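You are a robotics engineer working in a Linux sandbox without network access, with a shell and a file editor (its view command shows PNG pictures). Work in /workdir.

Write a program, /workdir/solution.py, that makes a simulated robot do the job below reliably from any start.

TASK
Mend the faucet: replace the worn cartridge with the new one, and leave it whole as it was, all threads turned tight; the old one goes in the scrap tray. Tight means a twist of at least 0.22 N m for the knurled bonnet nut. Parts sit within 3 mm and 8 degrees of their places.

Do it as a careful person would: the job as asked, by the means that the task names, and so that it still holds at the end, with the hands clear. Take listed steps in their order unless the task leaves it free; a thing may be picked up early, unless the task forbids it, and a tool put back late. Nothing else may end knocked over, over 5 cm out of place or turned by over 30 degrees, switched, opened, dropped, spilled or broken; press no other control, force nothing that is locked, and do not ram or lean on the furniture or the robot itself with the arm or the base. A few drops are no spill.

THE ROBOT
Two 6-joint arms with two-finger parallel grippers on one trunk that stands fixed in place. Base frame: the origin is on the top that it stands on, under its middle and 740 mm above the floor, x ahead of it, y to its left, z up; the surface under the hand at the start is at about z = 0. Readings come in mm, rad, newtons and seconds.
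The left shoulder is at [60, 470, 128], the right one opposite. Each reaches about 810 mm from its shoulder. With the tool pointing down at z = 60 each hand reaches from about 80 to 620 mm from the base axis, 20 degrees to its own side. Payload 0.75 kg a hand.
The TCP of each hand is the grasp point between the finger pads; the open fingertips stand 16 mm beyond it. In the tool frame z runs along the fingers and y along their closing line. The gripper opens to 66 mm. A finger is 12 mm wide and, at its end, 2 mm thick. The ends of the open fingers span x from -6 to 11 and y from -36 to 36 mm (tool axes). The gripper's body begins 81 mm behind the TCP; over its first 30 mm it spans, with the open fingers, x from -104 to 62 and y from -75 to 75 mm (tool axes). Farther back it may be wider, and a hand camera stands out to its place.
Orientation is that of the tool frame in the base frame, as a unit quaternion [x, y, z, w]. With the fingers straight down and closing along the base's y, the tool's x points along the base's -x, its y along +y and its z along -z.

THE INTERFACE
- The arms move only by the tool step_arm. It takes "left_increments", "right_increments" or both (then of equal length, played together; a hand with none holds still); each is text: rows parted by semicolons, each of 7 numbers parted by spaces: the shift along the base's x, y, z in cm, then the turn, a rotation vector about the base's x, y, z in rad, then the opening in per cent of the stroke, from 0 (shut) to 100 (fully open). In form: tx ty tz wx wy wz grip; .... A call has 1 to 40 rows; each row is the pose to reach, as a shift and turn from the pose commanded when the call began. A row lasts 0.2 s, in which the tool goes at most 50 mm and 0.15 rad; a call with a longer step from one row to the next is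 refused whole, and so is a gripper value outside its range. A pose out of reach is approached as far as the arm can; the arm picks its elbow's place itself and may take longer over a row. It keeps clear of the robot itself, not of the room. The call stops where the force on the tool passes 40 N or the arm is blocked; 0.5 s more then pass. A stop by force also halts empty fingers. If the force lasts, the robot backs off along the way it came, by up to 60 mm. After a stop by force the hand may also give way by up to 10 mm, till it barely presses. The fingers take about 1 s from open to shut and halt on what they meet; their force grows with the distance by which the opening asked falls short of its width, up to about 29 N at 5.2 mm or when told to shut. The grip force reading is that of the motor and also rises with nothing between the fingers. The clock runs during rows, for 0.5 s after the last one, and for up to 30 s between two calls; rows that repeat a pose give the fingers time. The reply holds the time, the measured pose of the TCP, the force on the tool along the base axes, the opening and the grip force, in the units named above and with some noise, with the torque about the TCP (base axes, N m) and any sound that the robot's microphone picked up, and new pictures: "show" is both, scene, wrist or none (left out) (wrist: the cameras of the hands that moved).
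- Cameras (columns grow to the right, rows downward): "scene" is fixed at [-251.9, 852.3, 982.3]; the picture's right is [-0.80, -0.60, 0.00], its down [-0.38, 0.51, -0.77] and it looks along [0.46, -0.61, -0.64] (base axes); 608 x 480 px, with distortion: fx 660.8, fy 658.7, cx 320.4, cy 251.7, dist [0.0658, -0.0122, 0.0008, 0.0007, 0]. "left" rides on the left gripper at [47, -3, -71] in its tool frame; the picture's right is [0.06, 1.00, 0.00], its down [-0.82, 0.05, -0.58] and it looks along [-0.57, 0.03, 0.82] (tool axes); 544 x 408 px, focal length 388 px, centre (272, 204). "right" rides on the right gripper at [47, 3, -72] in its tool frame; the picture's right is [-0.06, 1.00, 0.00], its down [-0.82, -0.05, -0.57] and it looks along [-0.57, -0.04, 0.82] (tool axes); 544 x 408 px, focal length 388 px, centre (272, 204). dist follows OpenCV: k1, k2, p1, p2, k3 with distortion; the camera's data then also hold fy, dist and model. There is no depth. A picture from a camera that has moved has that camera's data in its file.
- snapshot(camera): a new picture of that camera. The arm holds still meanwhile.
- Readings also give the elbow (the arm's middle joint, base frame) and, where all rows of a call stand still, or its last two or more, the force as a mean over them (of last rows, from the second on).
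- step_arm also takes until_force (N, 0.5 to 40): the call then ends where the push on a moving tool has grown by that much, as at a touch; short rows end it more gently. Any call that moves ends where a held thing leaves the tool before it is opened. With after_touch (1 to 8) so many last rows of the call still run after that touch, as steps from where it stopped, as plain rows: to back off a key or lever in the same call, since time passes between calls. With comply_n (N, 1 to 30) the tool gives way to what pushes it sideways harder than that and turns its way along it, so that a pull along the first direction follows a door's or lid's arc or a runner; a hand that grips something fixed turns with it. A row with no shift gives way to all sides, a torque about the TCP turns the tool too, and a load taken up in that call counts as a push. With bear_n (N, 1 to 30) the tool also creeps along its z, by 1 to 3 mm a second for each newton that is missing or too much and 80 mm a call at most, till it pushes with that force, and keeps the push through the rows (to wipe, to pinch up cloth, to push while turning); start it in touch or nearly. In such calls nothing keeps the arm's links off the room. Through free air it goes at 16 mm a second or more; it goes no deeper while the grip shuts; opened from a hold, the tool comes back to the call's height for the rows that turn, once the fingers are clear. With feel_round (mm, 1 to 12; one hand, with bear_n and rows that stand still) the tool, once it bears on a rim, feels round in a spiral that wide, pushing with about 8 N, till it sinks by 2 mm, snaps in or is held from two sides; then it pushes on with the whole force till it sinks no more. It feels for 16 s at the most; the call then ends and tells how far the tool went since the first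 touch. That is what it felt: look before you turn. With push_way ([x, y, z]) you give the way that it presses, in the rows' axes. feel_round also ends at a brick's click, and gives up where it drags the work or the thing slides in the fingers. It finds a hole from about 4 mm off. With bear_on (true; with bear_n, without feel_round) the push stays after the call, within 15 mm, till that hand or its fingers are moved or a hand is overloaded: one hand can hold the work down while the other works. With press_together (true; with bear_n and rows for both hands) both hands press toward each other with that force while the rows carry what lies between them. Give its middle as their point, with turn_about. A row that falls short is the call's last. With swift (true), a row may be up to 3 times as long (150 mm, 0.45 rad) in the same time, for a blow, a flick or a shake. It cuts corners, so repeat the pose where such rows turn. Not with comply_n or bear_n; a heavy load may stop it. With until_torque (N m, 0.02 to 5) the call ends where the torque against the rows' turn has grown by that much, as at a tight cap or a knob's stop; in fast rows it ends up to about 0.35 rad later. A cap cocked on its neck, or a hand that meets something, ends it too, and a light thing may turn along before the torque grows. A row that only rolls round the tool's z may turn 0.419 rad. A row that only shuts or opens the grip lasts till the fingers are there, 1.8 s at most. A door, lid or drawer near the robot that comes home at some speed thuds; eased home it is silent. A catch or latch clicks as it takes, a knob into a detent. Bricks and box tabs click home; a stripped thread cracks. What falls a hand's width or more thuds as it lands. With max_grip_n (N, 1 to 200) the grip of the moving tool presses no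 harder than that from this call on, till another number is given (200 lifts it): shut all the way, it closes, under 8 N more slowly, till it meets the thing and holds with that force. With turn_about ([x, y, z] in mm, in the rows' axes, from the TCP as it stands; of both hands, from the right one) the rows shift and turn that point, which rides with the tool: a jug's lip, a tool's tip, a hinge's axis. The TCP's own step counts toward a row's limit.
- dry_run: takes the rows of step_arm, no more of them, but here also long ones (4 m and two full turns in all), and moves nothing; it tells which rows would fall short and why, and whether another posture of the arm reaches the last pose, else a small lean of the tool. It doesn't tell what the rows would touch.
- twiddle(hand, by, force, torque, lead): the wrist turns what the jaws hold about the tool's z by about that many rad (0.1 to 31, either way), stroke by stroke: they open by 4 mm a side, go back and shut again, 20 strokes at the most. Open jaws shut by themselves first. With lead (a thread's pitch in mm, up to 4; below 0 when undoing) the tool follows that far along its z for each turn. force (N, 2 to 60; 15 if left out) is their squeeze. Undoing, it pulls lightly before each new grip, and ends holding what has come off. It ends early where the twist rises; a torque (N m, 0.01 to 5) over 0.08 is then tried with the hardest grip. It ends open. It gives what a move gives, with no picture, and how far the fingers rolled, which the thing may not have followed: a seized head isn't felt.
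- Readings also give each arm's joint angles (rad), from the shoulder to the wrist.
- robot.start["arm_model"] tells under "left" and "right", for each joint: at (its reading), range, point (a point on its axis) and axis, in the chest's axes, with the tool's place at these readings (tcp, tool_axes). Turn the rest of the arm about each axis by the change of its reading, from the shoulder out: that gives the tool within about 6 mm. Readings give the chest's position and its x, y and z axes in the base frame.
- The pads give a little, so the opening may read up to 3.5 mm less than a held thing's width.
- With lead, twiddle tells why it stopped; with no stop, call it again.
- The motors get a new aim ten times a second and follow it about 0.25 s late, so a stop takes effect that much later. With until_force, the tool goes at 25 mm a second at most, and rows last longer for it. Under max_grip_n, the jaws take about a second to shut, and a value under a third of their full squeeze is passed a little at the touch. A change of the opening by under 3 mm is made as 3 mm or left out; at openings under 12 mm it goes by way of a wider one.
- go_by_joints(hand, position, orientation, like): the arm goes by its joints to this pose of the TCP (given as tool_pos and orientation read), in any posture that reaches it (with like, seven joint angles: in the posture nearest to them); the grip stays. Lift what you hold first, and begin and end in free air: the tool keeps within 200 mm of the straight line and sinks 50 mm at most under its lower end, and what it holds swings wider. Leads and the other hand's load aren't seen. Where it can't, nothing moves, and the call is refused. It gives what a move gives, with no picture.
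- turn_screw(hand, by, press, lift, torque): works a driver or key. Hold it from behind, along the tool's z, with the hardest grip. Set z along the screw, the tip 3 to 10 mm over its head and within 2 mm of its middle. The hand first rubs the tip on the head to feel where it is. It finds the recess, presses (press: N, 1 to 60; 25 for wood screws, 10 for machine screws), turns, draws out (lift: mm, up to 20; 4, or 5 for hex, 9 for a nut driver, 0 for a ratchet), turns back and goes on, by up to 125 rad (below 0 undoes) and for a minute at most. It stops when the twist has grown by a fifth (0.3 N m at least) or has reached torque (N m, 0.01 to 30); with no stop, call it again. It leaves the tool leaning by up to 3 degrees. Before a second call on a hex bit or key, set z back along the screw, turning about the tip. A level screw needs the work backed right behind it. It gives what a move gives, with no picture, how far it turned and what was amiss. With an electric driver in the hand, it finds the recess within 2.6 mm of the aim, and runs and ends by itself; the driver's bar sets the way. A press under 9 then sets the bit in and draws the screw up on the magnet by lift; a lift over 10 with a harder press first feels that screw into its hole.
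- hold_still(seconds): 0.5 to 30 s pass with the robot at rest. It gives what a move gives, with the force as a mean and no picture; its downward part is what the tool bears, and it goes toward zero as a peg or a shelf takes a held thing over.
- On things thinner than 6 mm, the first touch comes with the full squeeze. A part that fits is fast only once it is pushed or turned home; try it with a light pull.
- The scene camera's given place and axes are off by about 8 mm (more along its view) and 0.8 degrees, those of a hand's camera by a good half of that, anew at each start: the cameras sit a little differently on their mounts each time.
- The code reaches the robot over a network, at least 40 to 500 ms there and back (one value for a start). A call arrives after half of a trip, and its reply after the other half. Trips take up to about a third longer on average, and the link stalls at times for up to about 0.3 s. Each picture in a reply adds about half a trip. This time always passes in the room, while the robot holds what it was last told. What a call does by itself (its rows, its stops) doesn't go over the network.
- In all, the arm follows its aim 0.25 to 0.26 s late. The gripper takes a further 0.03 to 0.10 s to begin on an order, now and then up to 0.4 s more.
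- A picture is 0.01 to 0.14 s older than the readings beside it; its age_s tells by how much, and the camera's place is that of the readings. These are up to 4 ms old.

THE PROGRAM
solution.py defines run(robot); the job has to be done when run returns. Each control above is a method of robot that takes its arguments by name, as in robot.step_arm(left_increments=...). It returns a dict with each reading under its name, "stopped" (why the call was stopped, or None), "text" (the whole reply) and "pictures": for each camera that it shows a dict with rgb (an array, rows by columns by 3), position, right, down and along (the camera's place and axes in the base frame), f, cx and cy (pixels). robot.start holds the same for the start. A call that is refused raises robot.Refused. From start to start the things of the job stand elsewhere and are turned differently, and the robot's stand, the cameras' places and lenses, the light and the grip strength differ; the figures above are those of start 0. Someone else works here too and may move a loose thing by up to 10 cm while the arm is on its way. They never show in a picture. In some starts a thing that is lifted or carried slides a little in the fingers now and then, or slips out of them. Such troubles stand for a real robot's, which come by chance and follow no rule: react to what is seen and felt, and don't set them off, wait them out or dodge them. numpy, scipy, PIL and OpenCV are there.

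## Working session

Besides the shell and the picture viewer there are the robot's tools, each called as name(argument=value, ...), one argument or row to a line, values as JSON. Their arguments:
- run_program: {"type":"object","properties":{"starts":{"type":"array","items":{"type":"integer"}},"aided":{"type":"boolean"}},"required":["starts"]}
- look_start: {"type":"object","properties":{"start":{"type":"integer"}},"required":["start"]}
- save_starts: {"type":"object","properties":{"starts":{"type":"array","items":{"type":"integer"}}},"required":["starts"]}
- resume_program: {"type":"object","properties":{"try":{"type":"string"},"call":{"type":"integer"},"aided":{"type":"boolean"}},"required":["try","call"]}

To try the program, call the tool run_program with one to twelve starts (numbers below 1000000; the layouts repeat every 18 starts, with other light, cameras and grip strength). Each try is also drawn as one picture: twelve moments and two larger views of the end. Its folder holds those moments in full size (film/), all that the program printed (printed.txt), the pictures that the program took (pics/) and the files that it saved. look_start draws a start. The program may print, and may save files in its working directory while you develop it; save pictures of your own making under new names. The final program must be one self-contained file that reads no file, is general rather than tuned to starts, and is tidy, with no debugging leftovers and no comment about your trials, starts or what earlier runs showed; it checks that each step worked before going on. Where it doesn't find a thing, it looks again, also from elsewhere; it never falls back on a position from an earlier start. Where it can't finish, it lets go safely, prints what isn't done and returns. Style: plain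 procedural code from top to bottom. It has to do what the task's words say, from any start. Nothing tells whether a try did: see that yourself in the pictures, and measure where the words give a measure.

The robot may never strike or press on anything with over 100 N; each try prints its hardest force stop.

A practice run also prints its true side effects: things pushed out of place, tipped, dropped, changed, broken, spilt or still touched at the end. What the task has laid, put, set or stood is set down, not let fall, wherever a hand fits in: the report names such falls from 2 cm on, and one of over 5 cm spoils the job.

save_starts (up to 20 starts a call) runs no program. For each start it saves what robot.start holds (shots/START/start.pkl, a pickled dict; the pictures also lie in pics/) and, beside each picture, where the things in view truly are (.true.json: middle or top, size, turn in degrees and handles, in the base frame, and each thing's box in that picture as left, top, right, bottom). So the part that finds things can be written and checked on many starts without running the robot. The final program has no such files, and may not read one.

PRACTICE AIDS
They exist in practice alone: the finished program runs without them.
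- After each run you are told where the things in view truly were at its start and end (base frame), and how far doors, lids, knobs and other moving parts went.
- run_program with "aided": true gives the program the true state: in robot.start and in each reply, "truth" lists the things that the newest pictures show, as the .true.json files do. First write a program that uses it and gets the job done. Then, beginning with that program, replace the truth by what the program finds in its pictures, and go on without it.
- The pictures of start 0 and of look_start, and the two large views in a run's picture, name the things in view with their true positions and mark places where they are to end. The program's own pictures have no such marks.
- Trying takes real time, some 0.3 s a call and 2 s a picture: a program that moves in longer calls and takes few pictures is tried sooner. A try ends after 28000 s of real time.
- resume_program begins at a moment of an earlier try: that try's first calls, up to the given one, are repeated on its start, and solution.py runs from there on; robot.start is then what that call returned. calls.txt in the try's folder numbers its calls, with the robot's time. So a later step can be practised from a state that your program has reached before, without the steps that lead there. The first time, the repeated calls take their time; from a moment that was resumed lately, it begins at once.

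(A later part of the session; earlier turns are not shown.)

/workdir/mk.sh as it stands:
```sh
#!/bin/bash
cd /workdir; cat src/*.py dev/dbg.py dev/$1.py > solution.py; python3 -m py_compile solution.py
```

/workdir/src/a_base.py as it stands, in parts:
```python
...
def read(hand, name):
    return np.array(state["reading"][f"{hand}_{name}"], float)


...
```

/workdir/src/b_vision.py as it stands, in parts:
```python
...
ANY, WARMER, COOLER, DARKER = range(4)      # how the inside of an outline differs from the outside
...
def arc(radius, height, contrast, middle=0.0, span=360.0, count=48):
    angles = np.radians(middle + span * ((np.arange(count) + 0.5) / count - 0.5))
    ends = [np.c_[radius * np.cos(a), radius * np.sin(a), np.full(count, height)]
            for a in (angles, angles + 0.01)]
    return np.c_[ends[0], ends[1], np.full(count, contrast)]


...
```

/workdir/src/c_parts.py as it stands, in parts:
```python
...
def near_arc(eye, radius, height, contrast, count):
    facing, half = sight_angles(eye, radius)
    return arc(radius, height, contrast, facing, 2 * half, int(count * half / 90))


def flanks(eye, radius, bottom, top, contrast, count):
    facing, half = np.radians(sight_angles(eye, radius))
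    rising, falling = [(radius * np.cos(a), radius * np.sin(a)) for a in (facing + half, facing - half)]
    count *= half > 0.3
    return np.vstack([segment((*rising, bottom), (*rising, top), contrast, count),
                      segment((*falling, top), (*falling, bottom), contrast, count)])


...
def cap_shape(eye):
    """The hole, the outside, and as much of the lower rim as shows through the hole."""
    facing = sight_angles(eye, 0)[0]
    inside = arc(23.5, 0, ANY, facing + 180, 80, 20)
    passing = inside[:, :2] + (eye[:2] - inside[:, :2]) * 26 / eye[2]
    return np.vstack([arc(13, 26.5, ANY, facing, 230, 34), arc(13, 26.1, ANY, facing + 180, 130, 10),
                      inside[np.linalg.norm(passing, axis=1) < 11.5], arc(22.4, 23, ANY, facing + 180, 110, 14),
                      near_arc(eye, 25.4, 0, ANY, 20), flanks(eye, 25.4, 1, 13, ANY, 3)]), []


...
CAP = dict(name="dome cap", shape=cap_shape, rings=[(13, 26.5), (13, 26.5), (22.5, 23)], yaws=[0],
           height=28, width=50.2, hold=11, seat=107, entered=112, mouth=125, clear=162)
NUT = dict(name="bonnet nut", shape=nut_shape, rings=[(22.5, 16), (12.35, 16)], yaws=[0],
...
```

```bash
cd /workdir; python3 - <<'E'
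def sub(path, old, new):
    s = open(path).read()
    assert s.count(old) == 1, (path, old[:50], s.count(old))
    open(path, 'w').write(s.replace(old, new))
c='src/c_parts.py'
sub(c,'arc(23.5, 0, ANY, facing + 180, 80, 20)','arc(23.7, 0, ANY, facing + 180, 80, 20)')
sub(c,'arc(13, 26.5, ANY, facing, 230, 34), arc(13, 26.1,','arc(13.1, 26.7, ANY, facing, 230, 34), arc(13.1, 26.3,')
sub(c,'arc(22.4, 23, ANY','arc(22.6, 23.2, ANY')
sub(c,'near_arc(eye, 25.4, 0, ANY, 20), flanks(eye, 25.4,','near_arc(eye, 25.6, 0, ANY, 20), flanks(eye, 25.6,')
sub(c,'height=28, width=50.2, hold=11,','height=28, width=50.4, hold=12,')
E
./mk.sh full
```

```text
(no output)
```

run_program(
  starts=[1,2,3],
  aided=true,
)

```text
start 1: the program ran to its end; ended at 1105 s after 793 calls; force stops 0; side effects: none; picture: runs/029_start1/film.png
truly, at the start (base frame, mm): faucet middle [290.0, 57.0, 59.0], turned -106.0 degrees; new cartridge middle [355.0, 275.0, 37.0], turned -6.0 degrees; chrome dome cap middle [324.0, 47.0, 121.0], turned -106.0 degrees; chrome lever handle middle [287.0, 57.0, 150.0], turned -106.0 degrees; scrap tray top [328.0, -228.0, 4.0], turned -73.0 degrees; scrap tray middle [328.0, -228.0, 15.0], turned -73.0 degrees; white parts tray middle [359.0, 308.0, 8.0], turned -92.0 degrees; faucet leaflet middle [587.0, 289.0, 133.0], turned -88.0 degrees
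truly, at the end (base frame, mm): faucet middle [289.0, 54.0, 59.0], turned -107.0 degrees; chrome dome cap middle [323.0, 44.0, 121.0], turned -107.0 degrees; chrome lever handle middle [287.0, 57.0, 144.0], turned -111.0 degrees; worn cartridge middle [330.0, -225.0, 37.0], turned -126.0 degrees; scrap tray top [328.0, -228.0, 4.0], turned -73.0 degrees; white parts tray middle [359.0, 308.0, 8.0], turned -92.0 degrees; scrap tray middle [328.0, -228.0, 15.0], turned -73.0 degrees; orange crew t-shirt middle [557.0, -418.0, 44.0], its own corners (two of the hem, then the upper outer ends) [[463.0, -425.0, 3.0], [567.0, -399.0, 2.0], [476.0, -546.0, 12.0], [488.0, -358.0, 1.0]], the middle of its top edge [667.0, -449.0, 5.0], 12% lying open; faucet leaflet middle [587.0, 289.0, 133.0], turned -88.0 degrees
  fit_upright #486 bonnet nut 0.98 moved [ 0.2 -0.3 -0.1]
  check_grip #495 1.00 [  1.4   0.  -17.1] yaw -51.9 lean [ 1.  -0.2]
  feel_in #517 True 9 steps Fz -2..1 side 7 u=[329.3  41.5 119.5]
  feel_in #522 False 5 steps Fz 2..11 side 4 u=[329.5  40.8 114.5]
  feel_in #527 False 4 steps Fz 7..13 side 5 u=[329.5  41.  114.6]
  feel_in #529 False 1 steps Fz 11..11 side 3 u=[329.5  41.4 113.8]
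  turn_nut #541 721 T=0.1 F=[ 7.3 -9.7  1.5]
  turn_nut #549 432 T=0.12 F=[ 4.3 -7.7  1.2]
  turn_nut #555 144 T=0.09 F=[  5.4 -10.9  -0.5]
#561 roll<turn_nut<tighten_nut<screw_on<p stopped in row 21 (left hand): the torque grew by the amount asked; the commanded pose is now the measured one
  turn_nut #561 -8 T=-0.27 F=[-0.3  1.4  0.2]
== call 571 press_on dome cap
  locate #573 OPENED [329.4  41.3   1.3] yaw -107.2 l moved [ 1.   0.7 -0.1] tilt 0 looks 1
  locate #577 dome cap [ 75.5 160.3  -3.6] yaw -135.9 l moved [-0.  -4.1 -3.6] tilt 0 looks 1
  fit_upright #582 dome cap 0.84 moved [-0.   1.4  1.7]
  check_grip #600 0.53 [ -3.6  -1.6 -20.1] yaw -54.0 lean [-2.5 -5.5]
  feel_in #636 True 19 steps Fz -1..11 side 13 u=[328.7  39.5 113.1]
  feel_in #650 False 14 steps Fz 13..34 side 9 u=[329.2  38.4 106.9]
Setback: the dome cap does not snap home.
  pull #660 True 7 steps Fz -4..-2 side 8
  check_grip #665 0.40 [ -3.6  -1.6 -20.1] yaw -54.0 lean [-2.5 -5.5]
  set_down #681 [ 75. 170.   0.] yaw -140.9 l 5 steps Fz 2..12 side 2
  locate #686 OPENED [329.4  41.4   1.1] yaw -107.2 l moved [ 0.   0.1 -0.2] tilt 0 looks 1
  locate #690 dome cap [ 73.3 166.   -3.6] yaw -141.3 l moved [-1.5 -2.8 -3.6] tilt 0 looks 1
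  fit_upright #695 dome cap 0.83 moved [0.3 1.4 1.5]
  check_grip #704 0.86 [ -3.8  -0.1 -19.7] yaw -45.4 lean [-1.4 -0. ]
  feel_in #724 True 6 steps Fz 2..2 side 8 u=[329.7  40.9 112.7]
#737 creep<feel_in<press_on<persist<do_st heard: snap
  feel_in #737 True 13 steps Fz 1..24 side 8 u=[330.7  40.5 107.7]
== call 743 press_on lever
  locate #745 OPENED [329.3  41.5   1.1] yaw -107.4 l moved [-0.1  0.1  0. ] tilt 0 looks 1
  locate #749 lever [-14.4 191.5   1.3] yaw 165.2 moved [-0.2  1.4  1.3] tilt 0 looks 1
  fit_upright #754 lever 0.79 moved [0.3 0.5 0.8]
  check_grip #764 0.84 [ -1.2  -0.1 -19.8] yaw -89.1 lean [0.3 0.2]
  feel_in #779 True 9 steps Fz -1..3 side 12 u=[329.4  41.4 142.5]
#788 creep<feel_in<press_on<persist<do_st heard: snap
  feel_in #788 True 9 steps Fz -0..16 side 6 u=[330.4  40.9 137.8]
#791 set_grip<open_hand<seated<press_on<p heard: pop

start 2: the program ran to its end; ended at 1332 s after 808 calls; force stops 0; side effects: wj lever on the floor; picture: runs/029_start2/film.png
truly, at the start (base frame, mm): faucet middle [281.0, -31.0, 59.0], turned -150.0 degrees; new cartridge middle [325.0, 333.0, 37.0], turned -20.0 degrees; chrome dome cap middle [299.0, -61.0, 121.0], turned -150.0 degrees; chrome lever handle middle [280.0, -28.0, 150.0], turned -150.0 degrees; scrap tray top [303.0, -269.0, 4.0], turned -82.0 degrees; white parts tray middle [339.0, 285.0, 8.0], turned -89.0 degrees; scrap tray middle [303.0, -269.0, 15.0], turned -82.0 degrees; faucet leaflet middle [561.0, 293.0, 133.0], turned -91.0 degrees
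truly, at the end (base frame, mm): faucet middle [281.0, -35.0, 59.0], turned -152.0 degrees; new cartridge middle [297.0, -65.0, 118.0], turned -154.0 degrees; chrome dome cap middle [297.0, -66.0, 121.0], turned -154.0 degrees; worn cartridge middle [302.0, -264.0, 37.0], turned -171.0 degrees; scrap tray top [303.0, -268.0, 4.0], turned -82.0 degrees; scrap tray middle [303.0, -268.0, 15.0], turned -82.0 degrees; orange crew t-shirt middle [507.0, -418.0, 44.0], its own corners (two of the hem, then the upper outer ends) [[413.0, -425.0, 3.0], [517.0, -399.0, 2.0], [426.0, -546.0, 12.0], [438.0, -358.0, 1.0]], the middle of its top edge [617.0, -449.0, 5.0], 12% lying open; white parts tray middle [339.0, 285.0, 8.0], turned -89.0 degrees; faucet leaflet middle [561.0, 293.0, 133.0], turned -91.0 degrees
 [292.7 -51.    0.7] yaw -149.3 l moved [-0.4 -1.6  0.1] tilt 0 looks 1
  locate #472 dome cap [  74.1 -161.3   -3.4] yaw -123.0 l moved [-0.5  2.6 -3.4] tilt 0 looks 1
  fit_upright #476 dome cap 0.87 moved [ 0.3 -0.7  1.3]
  check_grip #484 0.84 [ -3.8  -0.  -14. ] yaw 150.8 lean [1.4 0.6]
  feel_in #500 True 12 steps Fz -1..3 side 8 u=[293.2 -51.  111.7]
  feel_in #512 True 12 steps Fz 6..20 side 5 u=[294.5 -48.1 101.3]
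Setback: the dome cap does not snap home.
  pull #526 True 11 steps Fz -13..-1 side 8
  check_grip #531 0.54 [ -4.6   0.1 -10.1] yaw 150.8 lean [1.4 1.9]
  set_down #541 [  75. -170.    0.] yaw -122.1 l 1 steps Fz 8..8 side 2
  locate #546 OPENED [292.  -53.7   0.7] yaw -150.6 l moved [-0.7 -2.7  0. ] tilt 0 looks 1
  locate #550 dome cap [  74.1 -164.    -3.6] yaw -121.4 l moved [-1.7  6.1 -3.6] tilt 0 looks 1
  fit_upright #555 dome cap 0.81 moved [-0.2 -1.1  1.3]
  check_grip #573 0.82 [ -5.5   0.  -18.3] yaw 159.5 lean [2.4 0.8]
  feel_in #596 True 14 steps Fz 1..8 side 7 u=[291.9 -53.9 110.2]
#604 creep<feel_in<press_on<persist<do_st heard: snap
  feel_in #604 True 8 steps Fz 4..23 side 5 u=[292.2 -53.3 108. ]
== call 609 press_on lever
  locate #613 OPENED [291.5 -54.4   0.6] yaw -150.2 l moved [-0.5 -0.7 -0.1] tilt 0 looks 1
  locate #618 lever [ -15.2 -189.7    0.4] yaw 15.1 moved [-0.5 -0.7  0.4] tilt 0 looks 1
  fit_upright #622 lever 0.82 moved [ 0.   0.6 -0.2]
#631 move<travel<put_on<press_on<persist< heard: thud | stopped in row 5 (right hand): the held thing left the tool; the commanded pose is now the measured one
Setback: the lever slipped out of the right hand.
#632 set_grip<open_hand<clear_hands<persi heard: thud
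  locate #637 OPENED [291.8 -54.4   0.7] yaw -150.2 l moved [0.3 0.  0. ] tilt 0 looks 1
Setback: the lever was not found.
  locate #666 OPENED [291.5 -54.5   0.7] yaw -150.4 l moved [-0.3 -0.1  0.1] tilt 0 looks 1
Setback: the lever was not found.
  locate #695 OPENED [291.6 -54.3   0.6] yaw -150.3 l moved [ 0.1  0.2 -0.1] tilt 0 looks 1
Setback: the lever was not found.
  locate #724 OPENED [291.6 -54.3   0.8] yaw -150.4 l moved [-0.   0.   0.2] tilt 0 looks 1
Setback: the lever was not found.
  locate #753 OPENED [291.5 -54.3   0.4] yaw -150.4 l moved [-0.1  0.  -0.4] tilt 0 looks 1
Setback: the lever was not found.
  locate #782 OPENED [291.6 -54.5   0.6] yaw -150.3 l moved [ 0.1 -0.2  0.2] tilt 0 looks 1
Setback: the lever was not found.
Stopped: there were too many setbacks. Not done: press on the lever.

start 3: the program ran to its end; ended at 789 s after 559 calls; force stops 0; side effects: none; picture: runs/029_start3/film.png
truly, at the start (base frame, mm): faucet middle [354.0, 109.0, 59.0], turned -134.0 degrees; new cartridge middle [329.0, 391.0, 37.0], turned 127.0 degrees; chrome dome cap middle [380.0, 84.0, 121.0], turned -134.0 degrees; chrome lever handle middle [352.0, 110.0, 150.0], turned -134.0 degrees; scrap tray top [330.0, -226.0, 4.0], turned -60.0 degrees; white parts tray middle [291.0, 393.0, 8.0], turned -106.0 degrees; faucet leaflet middle [599.0, 319.0, 133.0], turned -90.0 degrees; orange crew t-shirt middle [557.0, -367.0, 44.0], its own corners (two of the hem, then the upper outer ends) [[463.0, -375.0, 3.0], [567.0, -349.0, 2.0], [476.0, -496.0, 12.0], [488.0, -308.0, 1.0]], the middle of its top edge [667.0, -399.0, 5.0], 12% lying open; scrap tray middle [330.0, -226.0, 15.0], turned -60.0 degrees
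truly, at the end (base frame, mm): faucet middle [354.0, 106.0, 59.0], turned -135.0 degrees; chrome dome cap middle [379.0, 82.0, 121.0], turned -139.0 degrees; chrome lever handle middle [352.0, 109.0, 150.0], turned -136.0 degrees; worn cartridge middle [325.0, -225.0, 37.0], turned -107.0 degrees; scrap tray top [330.0, -226.0, 4.0], turned -60.0 degrees; white parts tray middle [291.0, 393.0, 8.0], turned -106.0 degrees; scrap tray middle [330.0, -226.0, 15.0], turned -60.0 degrees; orange crew t-shirt middle [557.0, -367.0, 44.0], its own corners (two of the hem, then the upper outer ends) [[463.0, -375.0, 3.0], [567.0, -349.0, 2.0], [476.0, -496.0, 12.0], [488.0, -308.0, 1.0]], the middle of its top edge [667.0, -399.0, 5.0], 12% lying open; faucet leaflet middle [599.0, 319.0, 133.0], turned -90.0 degrees
  5.6] yaw 128.5 moved [ 2.3  1.3 -0.8] tilt 0 looks 1
  locate #312 new cartridge [330.9 381.2   5.9] yaw 130.4 moved [-1.7  0.9  0.3] tilt 0 looks 1
  locate #317 new cartridge [330.7 379.6   6.5] yaw 131.2 moved [-0.1 -1.7  0.7] tilt 0 looks 1
  fit_upright #321 new cartridge 0.84 moved [0.1 0.5 0.4]
  check_grip #330 0.79 [ -3.4   0.3 -53.6] yaw -82.9 lean [0.7 0. ]
  feel_in #339 True 5 steps Fz 1..2 side 11 u=[374.9  69.6 110.1]
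  feel_in #368 False 29 steps Fz 0..33 side 8 u=[377.9  66.6  84.6]
== call 373 screw_on bonnet nut
  locate #375 OPENED [374.5  69.8   0.9] yaw -136.0 l moved [ 0.3 -0.5  0. ] tilt 0 looks 1
  locate #379 bonnet nut [ 84.6 229.7   0.6] yaw -176.9 l moved [-0.6 -0.1  0.6] tilt 0 looks 1
  fit_upright #383 bonnet nut 0.98 moved [ 0.3 -0.8  0.1]
  check_grip #395 0.99 [ -0.7   0.2 -17. ] yaw -82.3 lean [1.8 0.2]
  feel_in #405 True 6 steps Fz -1..2 side 9 u=[375.2  70.1 119.8]
  feel_in #415 False 10 steps Fz 1..10 side 8 u=[375.   69.6 114.4]
  feel_in #417 False 1 steps Fz 13..13 side 4 u=[374.7  69.4 113.8]
  feel_in #419 False 1 steps Fz 11..11 side 2 u=[374.2  69.2 113.5]
  turn_nut #429 721 T=0.08 F=[ 5.5 -5.3  2.6]
  turn_nut #436 432 T=0.09 F=[ 5.4 -8.1  1.2]
  turn_nut #442 143 T=0.14 F=[ 5.6 -9.1 -0.1]
#448 roll<turn_nut<tighten_nut<screw_on<p stopped in row 20 (left hand): the torque grew by the amount asked; the commanded pose is now the measured one
  turn_nut #448 1 T=-0.27 F=[1.  0.9 0.8]
== call 456 press_on dome cap
  locate #458 OPENED [374.7  69.6   1. ] yaw -135.9 l moved [ 0.2 -0.2  0.1] tilt 0 looks 1
  locate #462 dome cap [  4.  182.7  -2.2] yaw -173.8 l moved [-1.3 -1.7 -2.2] tilt 0 looks 1
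  fit_upright #467 dome cap 0.77 moved [ 0.2 -0.7 -1.5]
  check_grip #475 0.82 [ -4.3   0.2 -24.1] yaw -86.2 lean [ 1.3 -0.6]
  feel_in #500 True 14 steps Fz 0..9 side 9 u=[375.5  69.4 112.2]
#507 creep<feel_in<press_on<persist<do_st heard: snap
  feel_in #507 True 7 steps Fz 8..20 side 7 u=[375.1  69.5 108.6]
== call 512 press_on lever
  locate #514 OPENED [374.4  69.5   1.1] yaw -136.0 l moved [-0.3 -0.1  0.2] tilt 0 looks 1
  locate #518 lever [-14.8 274.4  -0.5] yaw 129.5 moved [-0.5 -0.1 -0.5] tilt 0 looks 1
  fit_upright #523 lever 0.87 moved [-0.1 -0.3 -0.4]
  check_grip #531 0.96 [ -0.9   0.  -19.7] yaw -91.1 lean [0.5 0.7]
  feel_in #542 True 7 steps Fz 0..2 side 10 u=[374.7  69.4 142.2]
#554 creep<feel_in<press_on<persist<do_st heard: snap
  feel_in #554 True 12 steps Fz -0..15 side 7 u=[375.4  69.1 136.9]
```

```bash
cd /workdir; for s in 1 2 3; do echo "--- $s"; grep -v "locate #\|fit_upright\|turn_nut" runs/029_start$s/printed.txt | cut -c1-190 | head -34; done
```

```text
--- 1
  calibrate #21 left [329.9  44.7   0. ] yaw -106.4 lean [0. 0.] d=504 [-0.   0.2  0.   0.4 -2.2 -3.3  0.2  4.3  3.4  1.8 -0.7  0.5 -0.1 -0.2]
  calibrate #38 right [330.6  47.7   0. ] yaw -106.1 lean [0. 0.] d=584 [ 0.   0.4 -0.3  0.1 -1.7  1.8 -0.1  2.9 -0.6  5.9  6.1  0.4 -0.1  0.1]
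== call 45 put_aside lever
#65 creep<pull<draw_out<take_off<remove< heard: pop
  pull #68 True 5 steps Fz -9..-3 side 4
  check_grip #73 0.84 [  0.7   0.4 -19.1] yaw -90.5 lean [-1.8 -1.2]
  set_down #86 [-15. 190.   0.] yaw 164.6 l 4 steps Fz 1..15 side 2
== call 86 put_aside dome cap
#103 creep<pull<draw_out<take_off<remove< heard: pop
  pull #108 True 8 steps Fz -7..-2 side 5
  check_grip #113 0.82 [ -1.8   0.1 -17.2] yaw -48.3 lean [1.3 0.5]
  set_down #123 [ 75. 165.   0.] yaw -136.0 l 3 steps Fz 2..8 side 1
== call 123 put_aside bonnet nut
  pull #165 True 5 steps Fz -5..-2 side 5
  check_grip #171 1.00 [  3.7  -0.7 -20. ] yaw -82.7 lean [-1.1  3.7]
  set_down #183 [100. 265.   0.] yaw -166.2 l 3 steps Fz 0..12 side 2
== call 183 scrap worn cartridge
  find_scrap_tray #187 [ 338. -226.] looks 1
  pull #206 False 5 steps Fz -20..-5 side 11
  hold_down #216  l t=340.9 p=[338.2 109.4  55.5] yaw=67.6 z=[ 10.3 -29.4] F=[-5.4, 7.8, 24.6] T=[0.01, 0.06, -0.03] w=0.0 7 steps Fz 2..25 side 9
  pull #226 True 10 steps Fz -24..-3 side 9
  check_grip #237 0.89 [  4.4   0.2 -57.3] yaw -168.0 lean [-4.5 -0.3]
  set_down #250 [ 338.1 -225.9    4. ] yaw -126.3 l 4 steps Fz 1..12 side 1
  find_scrap_tray #253 [ 337. -227.] looks 1
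== call 253 fit_cartridge new cartridge
Setback: the left hand did not get hold of the new cartridge.
Setback: the left hand did not get hold of the new cartridge.
Setback: the left hand did not get hold of the new cartridge.
Setback: the left hand did not get hold of the new cartridge.
Setback: the left hand did not get hold of the new cartridge.
Setback: the left hand did not get hold of the new cartridge.
  check_grip #415 0.71 [ -2.1   0.1 -53.4] yaw -50.1 lean [ 0.7 -0.1]
  feel_in #429 True 5 steps Fz 1..2 side 5 u=[329.8  40.5 108.8]
  feel_in #453 False 24 steps Fz 1..32 side 6 u=[330.7  39.3  85.5]
--- 2
  calibrate #24 left [283.1 -69.    0. ] yaw -150.2 lean [0. 0.] d=583 [-0.   0.7  0.1  2.7  3.2 -1.1 -0.   5.8  1.8 -0.3  2.9 -0.1  0.3 -0.3]
  calibrate #41 right [292.4 -48.8   0. ] yaw -148.2 lean [0. 0.] d=481 [-0.   0.3 -1.2  4.9 -0.2  2.9  0.6 -0.8 -0.4  1.1 11.   0.6  0.4 -0. ]
== call 48 put_aside lever
#65 creep<pull<draw_out<take_off<remove< heard: pop
  pull #69 True 6 steps Fz -8..-3 side 5
  check_grip #75 0.87 [ -0.7  -0.4 -20.2] yaw -90.0 lean [-0.4  0.8]
  set_down #90 [ -15. -190.    0.] yaw 15.3 5 steps Fz 1..12 side 1
== call 90 put_aside dome cap
#115 creep<pull<draw_out<take_off<remove< heard: pop
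  pull #120 True 9 steps Fz -13..-1 side 6
  check_grip #125 0.79 [ -2.   -0.1 -17.9] yaw 151.4 lean [ 0.5 -1.1]
  set_down #138 [  75. -165.    0.] yaw -122.7 l 4 steps Fz 1..11 side 3
== call 138 put_aside bonnet nut
  pull #181 True 6 steps Fz -6..-3 side 6
  check_grip #186 0.99 [  0.7  -0.6 -19.9] yaw 156.7 lean [-0.9  2.3]
  set_down #197 [ 100. -280.    0.] yaw -126.4 3 steps Fz 1..15 side 4
== call 197 scrap worn cartridge
  find_scrap_tray #200 [ 304. -253.] looks 1
  pull #225 False 4 steps Fz -16..-6 side 5
  hold_down #239  l t=403.3 p=[202.8 -69.1  54.3] yaw=-147.0 z=[30.  -5.9] F=[-4.5, 3.9, 23.7] T=[0.32, 0.02, 0.2] w=0.0 10 steps Fz 3..24 side 6
  pull #250 True 11 steps Fz -16..-3 side 6
  check_grip #261 0.86 [  1.3  -0.2 -54.8] yaw 150.0 lean [-2.6  0.1]
  set_down #274 [ 304.4 -253.2    4. ] yaw -168.8 l 4 steps Fz 1..11 side 1
  find_scrap_tray #277 [ 304. -254.] looks 1
== call 277 fit_cartridge new cartridge
Setback: the left hand did not get hold of the new cartridge.
  check_grip #329 0.81 [ -0.1   0.4 -55.8] yaw -80.1 lean [ 2.6 -0.5]
  feel_in #338 True 6 steps Fz 1..4 side 14 u=[283.1 -70.7 110.7]
  feel_in #372 False 34 steps Fz -1..31 side 9 u=[285.8 -77.8  83.3]
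== call 377 screw_on bonnet nut
  check_grip #398 1.01 [ -0.3  -0.2 -20.1] yaw 150.5 lean [ 1.  -0.2]
  feel_in #415 True 6 steps Fz 1..2 side 3 u=[293.4 -49.  118.3]
  feel_in #419 False 4 steps Fz 2..10 side 2 u=[293.5 -49.  114.4]
  feel_in #423 False 3 steps Fz 8..13 side 3 u=[293.9 -49.3 114.3]
--- 3
  calibrate #21 left [374.6  72.1   0. ] yaw -134.9 lean [0. 0.] d=507 [-0.   0.1 -0.7  4.4 -0.5  2.5  0.3  1.6 -0.7 -0.9  2.6  0.3  0.   0. ]
  calibrate #34 right [400.9  76.2   0. ] yaw -134.9 lean [0. 0.] d=644 [ 0.   0.6 -0.4 -3.3 -2.8  4.8 -0.1  3.1  1.7  4.5 -1.4  0.4  0.2  0.2]
== call 41 put_aside lever
#58 creep<pull<draw_out<take_off<remove< heard: pop
  pull #60 True 5 steps Fz -13..-3 side 5
  check_grip #65 0.82 [ -1.4   0.3 -19.8] yaw -89.8 lean [-0.3 -0.2]
  set_down #76 [-15. 275.   0.] yaw 129.0 l 4 steps Fz 1..9 side 2
== call 76 put_aside dome cap
#102 creep<pull<draw_out<take_off<remove< heard: pop
  pull #107 True 8 steps Fz -9..-2 side 8
  check_grip #112 0.89 [ -1.4   0.2 -18.3] yaw -79.7 lean [0.8 1.1]
  set_down #124 [  5. 185.   0.] yaw 175.7 l 4 steps Fz 1..12 side 3
== call 124 put_aside bonnet nut
  pull #166 True 5 steps Fz -5..-2 side 4
  check_grip #172 0.99 [  2.3   0.2 -22.8] yaw -97.7 lean [ 4.2 -0.5]
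  set_down #184 [ 85. 230.   0.] yaw -177.4 l 3 steps Fz 2..16 side 3
== call 184 scrap worn cartridge
  find_scrap_tray #188 [ 345. -232.] looks 1
  pull #220 False 6 steps Fz -15..-5 side 8
  hold_down #231  l t=337.4 p=[392.3 150.9  56.6] yaw=40.7 z=[ -1.1 -20.7] F=[-4.4, 7.0, 24.8] T=[0.13, 0.23, 0.02] w=0.0 7 steps Fz 2..25 side 8
  pull #238 True 7 steps Fz -13..-3 side 10
  check_grip #250 0.90 [  3.5  -0.3 -54.4] yaw 166.9 lean [-3.9 -0. ]
  set_down #270 [ 345.4 -232.1    4. ] yaw -107.2 l 5 steps Fz 1..7 side 2
  find_scrap_tray #273 [ 346. -232.] looks 1
== call 273 fit_cartridge new cartridge
Setback: the left hand did not get hold of the new cartridge.
  check_grip #330 0.79 [ -3.4   0.3 -53.6] yaw -82.9 lean [0.7 0. ]
  feel_in #339 True 5 steps Fz 1..2 side 11 u=[374.9  69.6 110.1]
  feel_in #368 False 29 steps Fz 0..33 side 8 u=[377.9  66.6  84.6]
== call 373 screw_on bonnet nut
  check_grip #395 0.99 [ -0.7   0.2 -17. ] yaw -82.3 lean [1.8 0.2]
  feel_in #405 True 6 steps Fz -1..2 side 9 u=[375.2  70.1 119.8]
  feel_in #415 False 10 steps Fz 1..10 side 8 u=[375.   69.6 114.4]
  feel_in #417 False 1 steps Fz 13..13 side 4 u=[374.7  69.4 113.8]
```

```bash
cd /workdir; awk '/^#78[4-9] /||/^#79[0-3] /' runs/029_start1/trace.txt | cut -c1-200 | sed 's/<[a-z_<]*//'; echo; awk '/^#62[2-9] /||/^#63[0-3] /' runs/029_start2/trace.txt | cut -c1-200 | sed 's/<[a-z_<]*//'; echo;  awk '/^#55[2-9] /' runs/029_start3/trace.txt | cut -c1-200 | sed 's/<[a-z_<]*//'
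```

```text
#784 creep l t=1091.2 p=[331.   41.4 158.1] yaw=-19.4 z=[ 1.  -1.2] u=[330.2  41.2 138.3] F=[3.7, -3.9, 10.8] T=[0.14, 0.12, -0.01] w=41.6 
#785 creep l t=1092.4 p=[330.9  41.4 157.8] yaw=-19.4 z=[ 1.2 -1.6] u=[330.1  41.1 138. ] F=[3.3, -2.8, 10.3] T=[0.12, 0.08, -0.08] w=41.6 
#786 creep l t=1093.6 p=[330.9  41.4 157.6] yaw=-19.4 z=[ 1.3 -1.7] u=[330.1  41.1 137.8] F=[2.9, -3.5, 12.1] T=[0.11, 0.13, -0.08] w=41.6 
#787 creep l t=1094.8 p=[331.   41.5 157.4] yaw=-19.4 z=[ 1.5 -2. ] u=[330.3  41.1 137.6] F=[1.7, -0.8, 13.7] T=[0.12, 0.11, -0.07] w=41.6 
#788 creep l t=1096.0 p=[331.   41.4 157.6] yaw=-19.4 z=[ 1.6 -2.1] u=[330.4  40.9 137.8] F=[1.3, -1.8, 15.5] T=[0.5, 0.12, -0.03] w=41.6 heard: snap
#789 ease l t=1097.0 p=[330.9  41.4 157.5] yaw=-19.4 z=[ 1.7 -2. ] u=[330.4  41.  137.7] F=[2.1, -3.0, 10.9] T=[0.38, 0.02, -0.06] w=41.6 
#790 ease l t=1098.0 p=[330.9  41.4 157.4] yaw=-19.4 z=[ 1.7 -2. ] u=[330.4  41.  137.6] F=[3.3, -2.8, 4.3] T=[0.32, 0.17, -0.04] w=41.6 
#791 set_grip l t=1099.6 p=[329.6  41.8 156.2] yaw=-19.4 z=[ 1.4 -1.9] F=[1.3, -1.9, 1.4] T=[-0.03, -0.05, -0.03] w=65.9 heard: pop
#792 move l t=1101.2 p=[328.1  44.1 199.1] yaw=-19.4 z=[ 1.  -1.4] F=[-4.3, 8.1, -2.9] T=[-0.04, -0.07, 0.04] w=65.9 
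#793 move l t=1104.6 p=[272.1 467.6 281.3] yaw=-0.1 z=[ 0.2 -0.8] F=[1.5, -0.8, 0.8] T=[0.02, -0.07, 0.06] w=65.9 

#622 look r t=988.2 p=[ -15.5 -187.1   49.7] yaw=104.5 z=[0.  0.2] F=[-0.1, -1.6, 1.2] T=[0.06, 0.0, 0.01] w=66.0 
#623 move r t=989.7 p=[ -15.5 -186.4   20.6] yaw=104.3 z=[0.  0.2] F=[0.2, 0.6, 2.6] T=[-0.04, 0.0, -0.04] w=66.0 
#624 nudge r t=990.6 p=[ -15.  -186.9   19.6] yaw=104.3 z=[0.1 0.1] F=[-0.3, 0.4, 1.7] T=[0.07, 0.06, 0.05] w=66.0 
#625 nudge r t=991.5 p=[ -16.2 -188.7   18.7] yaw=104.9 z=[-0.1 -0.5] F=[-0.3, -0.4, 0.9] T=[-0.01, -0.03, -0.06] w=66.0 
#626 nudge r t=992.5 p=[ -16.  -188.7   18.6] yaw=104.8 z=[-0.1 -0.5] F=[-1.3, 0.8, 1.3] T=[-0.06, -0.05, 0.0] w=66.0 
#627 nudge r t=993.4 p=[ -15.6 -188.4   18.3] yaw=104.8 z=[-0.  -0.4] F=[0.7, -0.9, 2.1] T=[-0.07, 0.03, 0.06] w=66.0 
#628 set_grip r t=995.2 p=[ -15.3 -187.7   18. ] yaw=104.8 z=[-0.1 -0.2] F=[-1.3, 1.3, 2.7] T=[0.01, 0.12, 0.0] w=41.4 
#629 set_grip r t=996.3 p=[ -15.3 -187.7   18. ] yaw=104.8 z=[-0.  -0.1] F=[-0.8, 1.6, 2.4] T=[-0.13, 0.08, 0.0] w=41.4 
#630 move r t=998.0 p=[ -13.9 -193.    41.3] yaw=104.9 z=[ 0.3 -1.5] u=[ -13.7 -195.4   23.8] F=[-0.4, -0.2, -4.5] T=[0.07, 0.0, 0.04] w=41.4 
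#631 move r t=1000.2 p=[ -15.3 -188.6  204.3] yaw=104.7 z=[ 0.4 -1.3] u=[ -15.  -191.   186.8] F=[0.2, -0.7, -3.0] T=[-0.1, -0.03, -0.07] w=7.7 heard: thud | stopped in row 5 (righ
#632 set_grip r t=1002.3 p=[ -15.1 -188.5  204.3] yaw=104.6 z=[ 0.3 -1.2] F=[-0.4, 0.3, 0.8] T=[-0.03, -0.03, -0.02] w=66.0 heard: thud
#633 move r t=1003.6 p=[ -15.1 -188.6  204.3] yaw=104.6 z=[ 0.3 -1.2] F=[-1.2, 1.3, -0.1] T=[-0.1, -0.02, -0.03] w=66.0 

#552 creep l t=778.7 p=[375.4  68.6 157.4] yaw=-46.3 z=[ 2.2 -1.6] u=[375.6  68.7 137.7] F=[0.6, 0.2, 14.5] T=[0.18, 0.24, -0.09] w=41.6 
#553 creep l t=779.8 p=[375.4  68.5 157. ] yaw=-46.3 z=[ 2.3 -1.6] u=[375.5  68.6 137.4] F=[-0.3, 1.4, 15.2] T=[0.17, 0.25, -0.07] w=41.6 
#554 creep l t=781.0 p=[375.2  69.  156.5] yaw=-46.3 z=[ 2.3 -1.8] u=[375.4  69.1 136.9] F=[-1.4, 1.9, 14.7] T=[0.38, 0.16, -0.05] w=41.2 heard: snap
#555 ease l t=781.9 p=[375.3  68.6 156.3] yaw=-46.1 z=[ 2.4 -1.8] u=[375.5  68.6 136.6] F=[-1.7, 3.5, 8.5] T=[0.15, -0.18, -0.04] w=41.2 
#556 ease l t=782.9 p=[375.3  68.6 156.3] yaw=-46.1 z=[ 2.4 -1.8] u=[375.5  68.6 136.6] F=[-0.9, 1.1, 2.9] T=[0.09, -0.12, -0.06] w=41.2 
#557 set_grip l t=784.5 p=[374.5  69.  156. ] yaw=-46.3 z=[ 2.2 -1.7] F=[-1.4, 2.9, 0.2] T=[-0.01, -0.07, -0.03] w=66.0 
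#558 move l t=786.0 p=[373.1  69.8 198.9] yaw=-46.0 z=[ 2.1 -1.7] F=[-4.8, 6.9, -3.6] T=[-0.01, -0.1, -0.05] w=66.0 
#559 move l t=789.4 p=[270.3 467.7 283. ] yaw=0.2 z=[ 0.6 -0.2] F=[3.4, -1.0, 1.8] T=[0.05, -0.03, 0.08] w=66.0 
```

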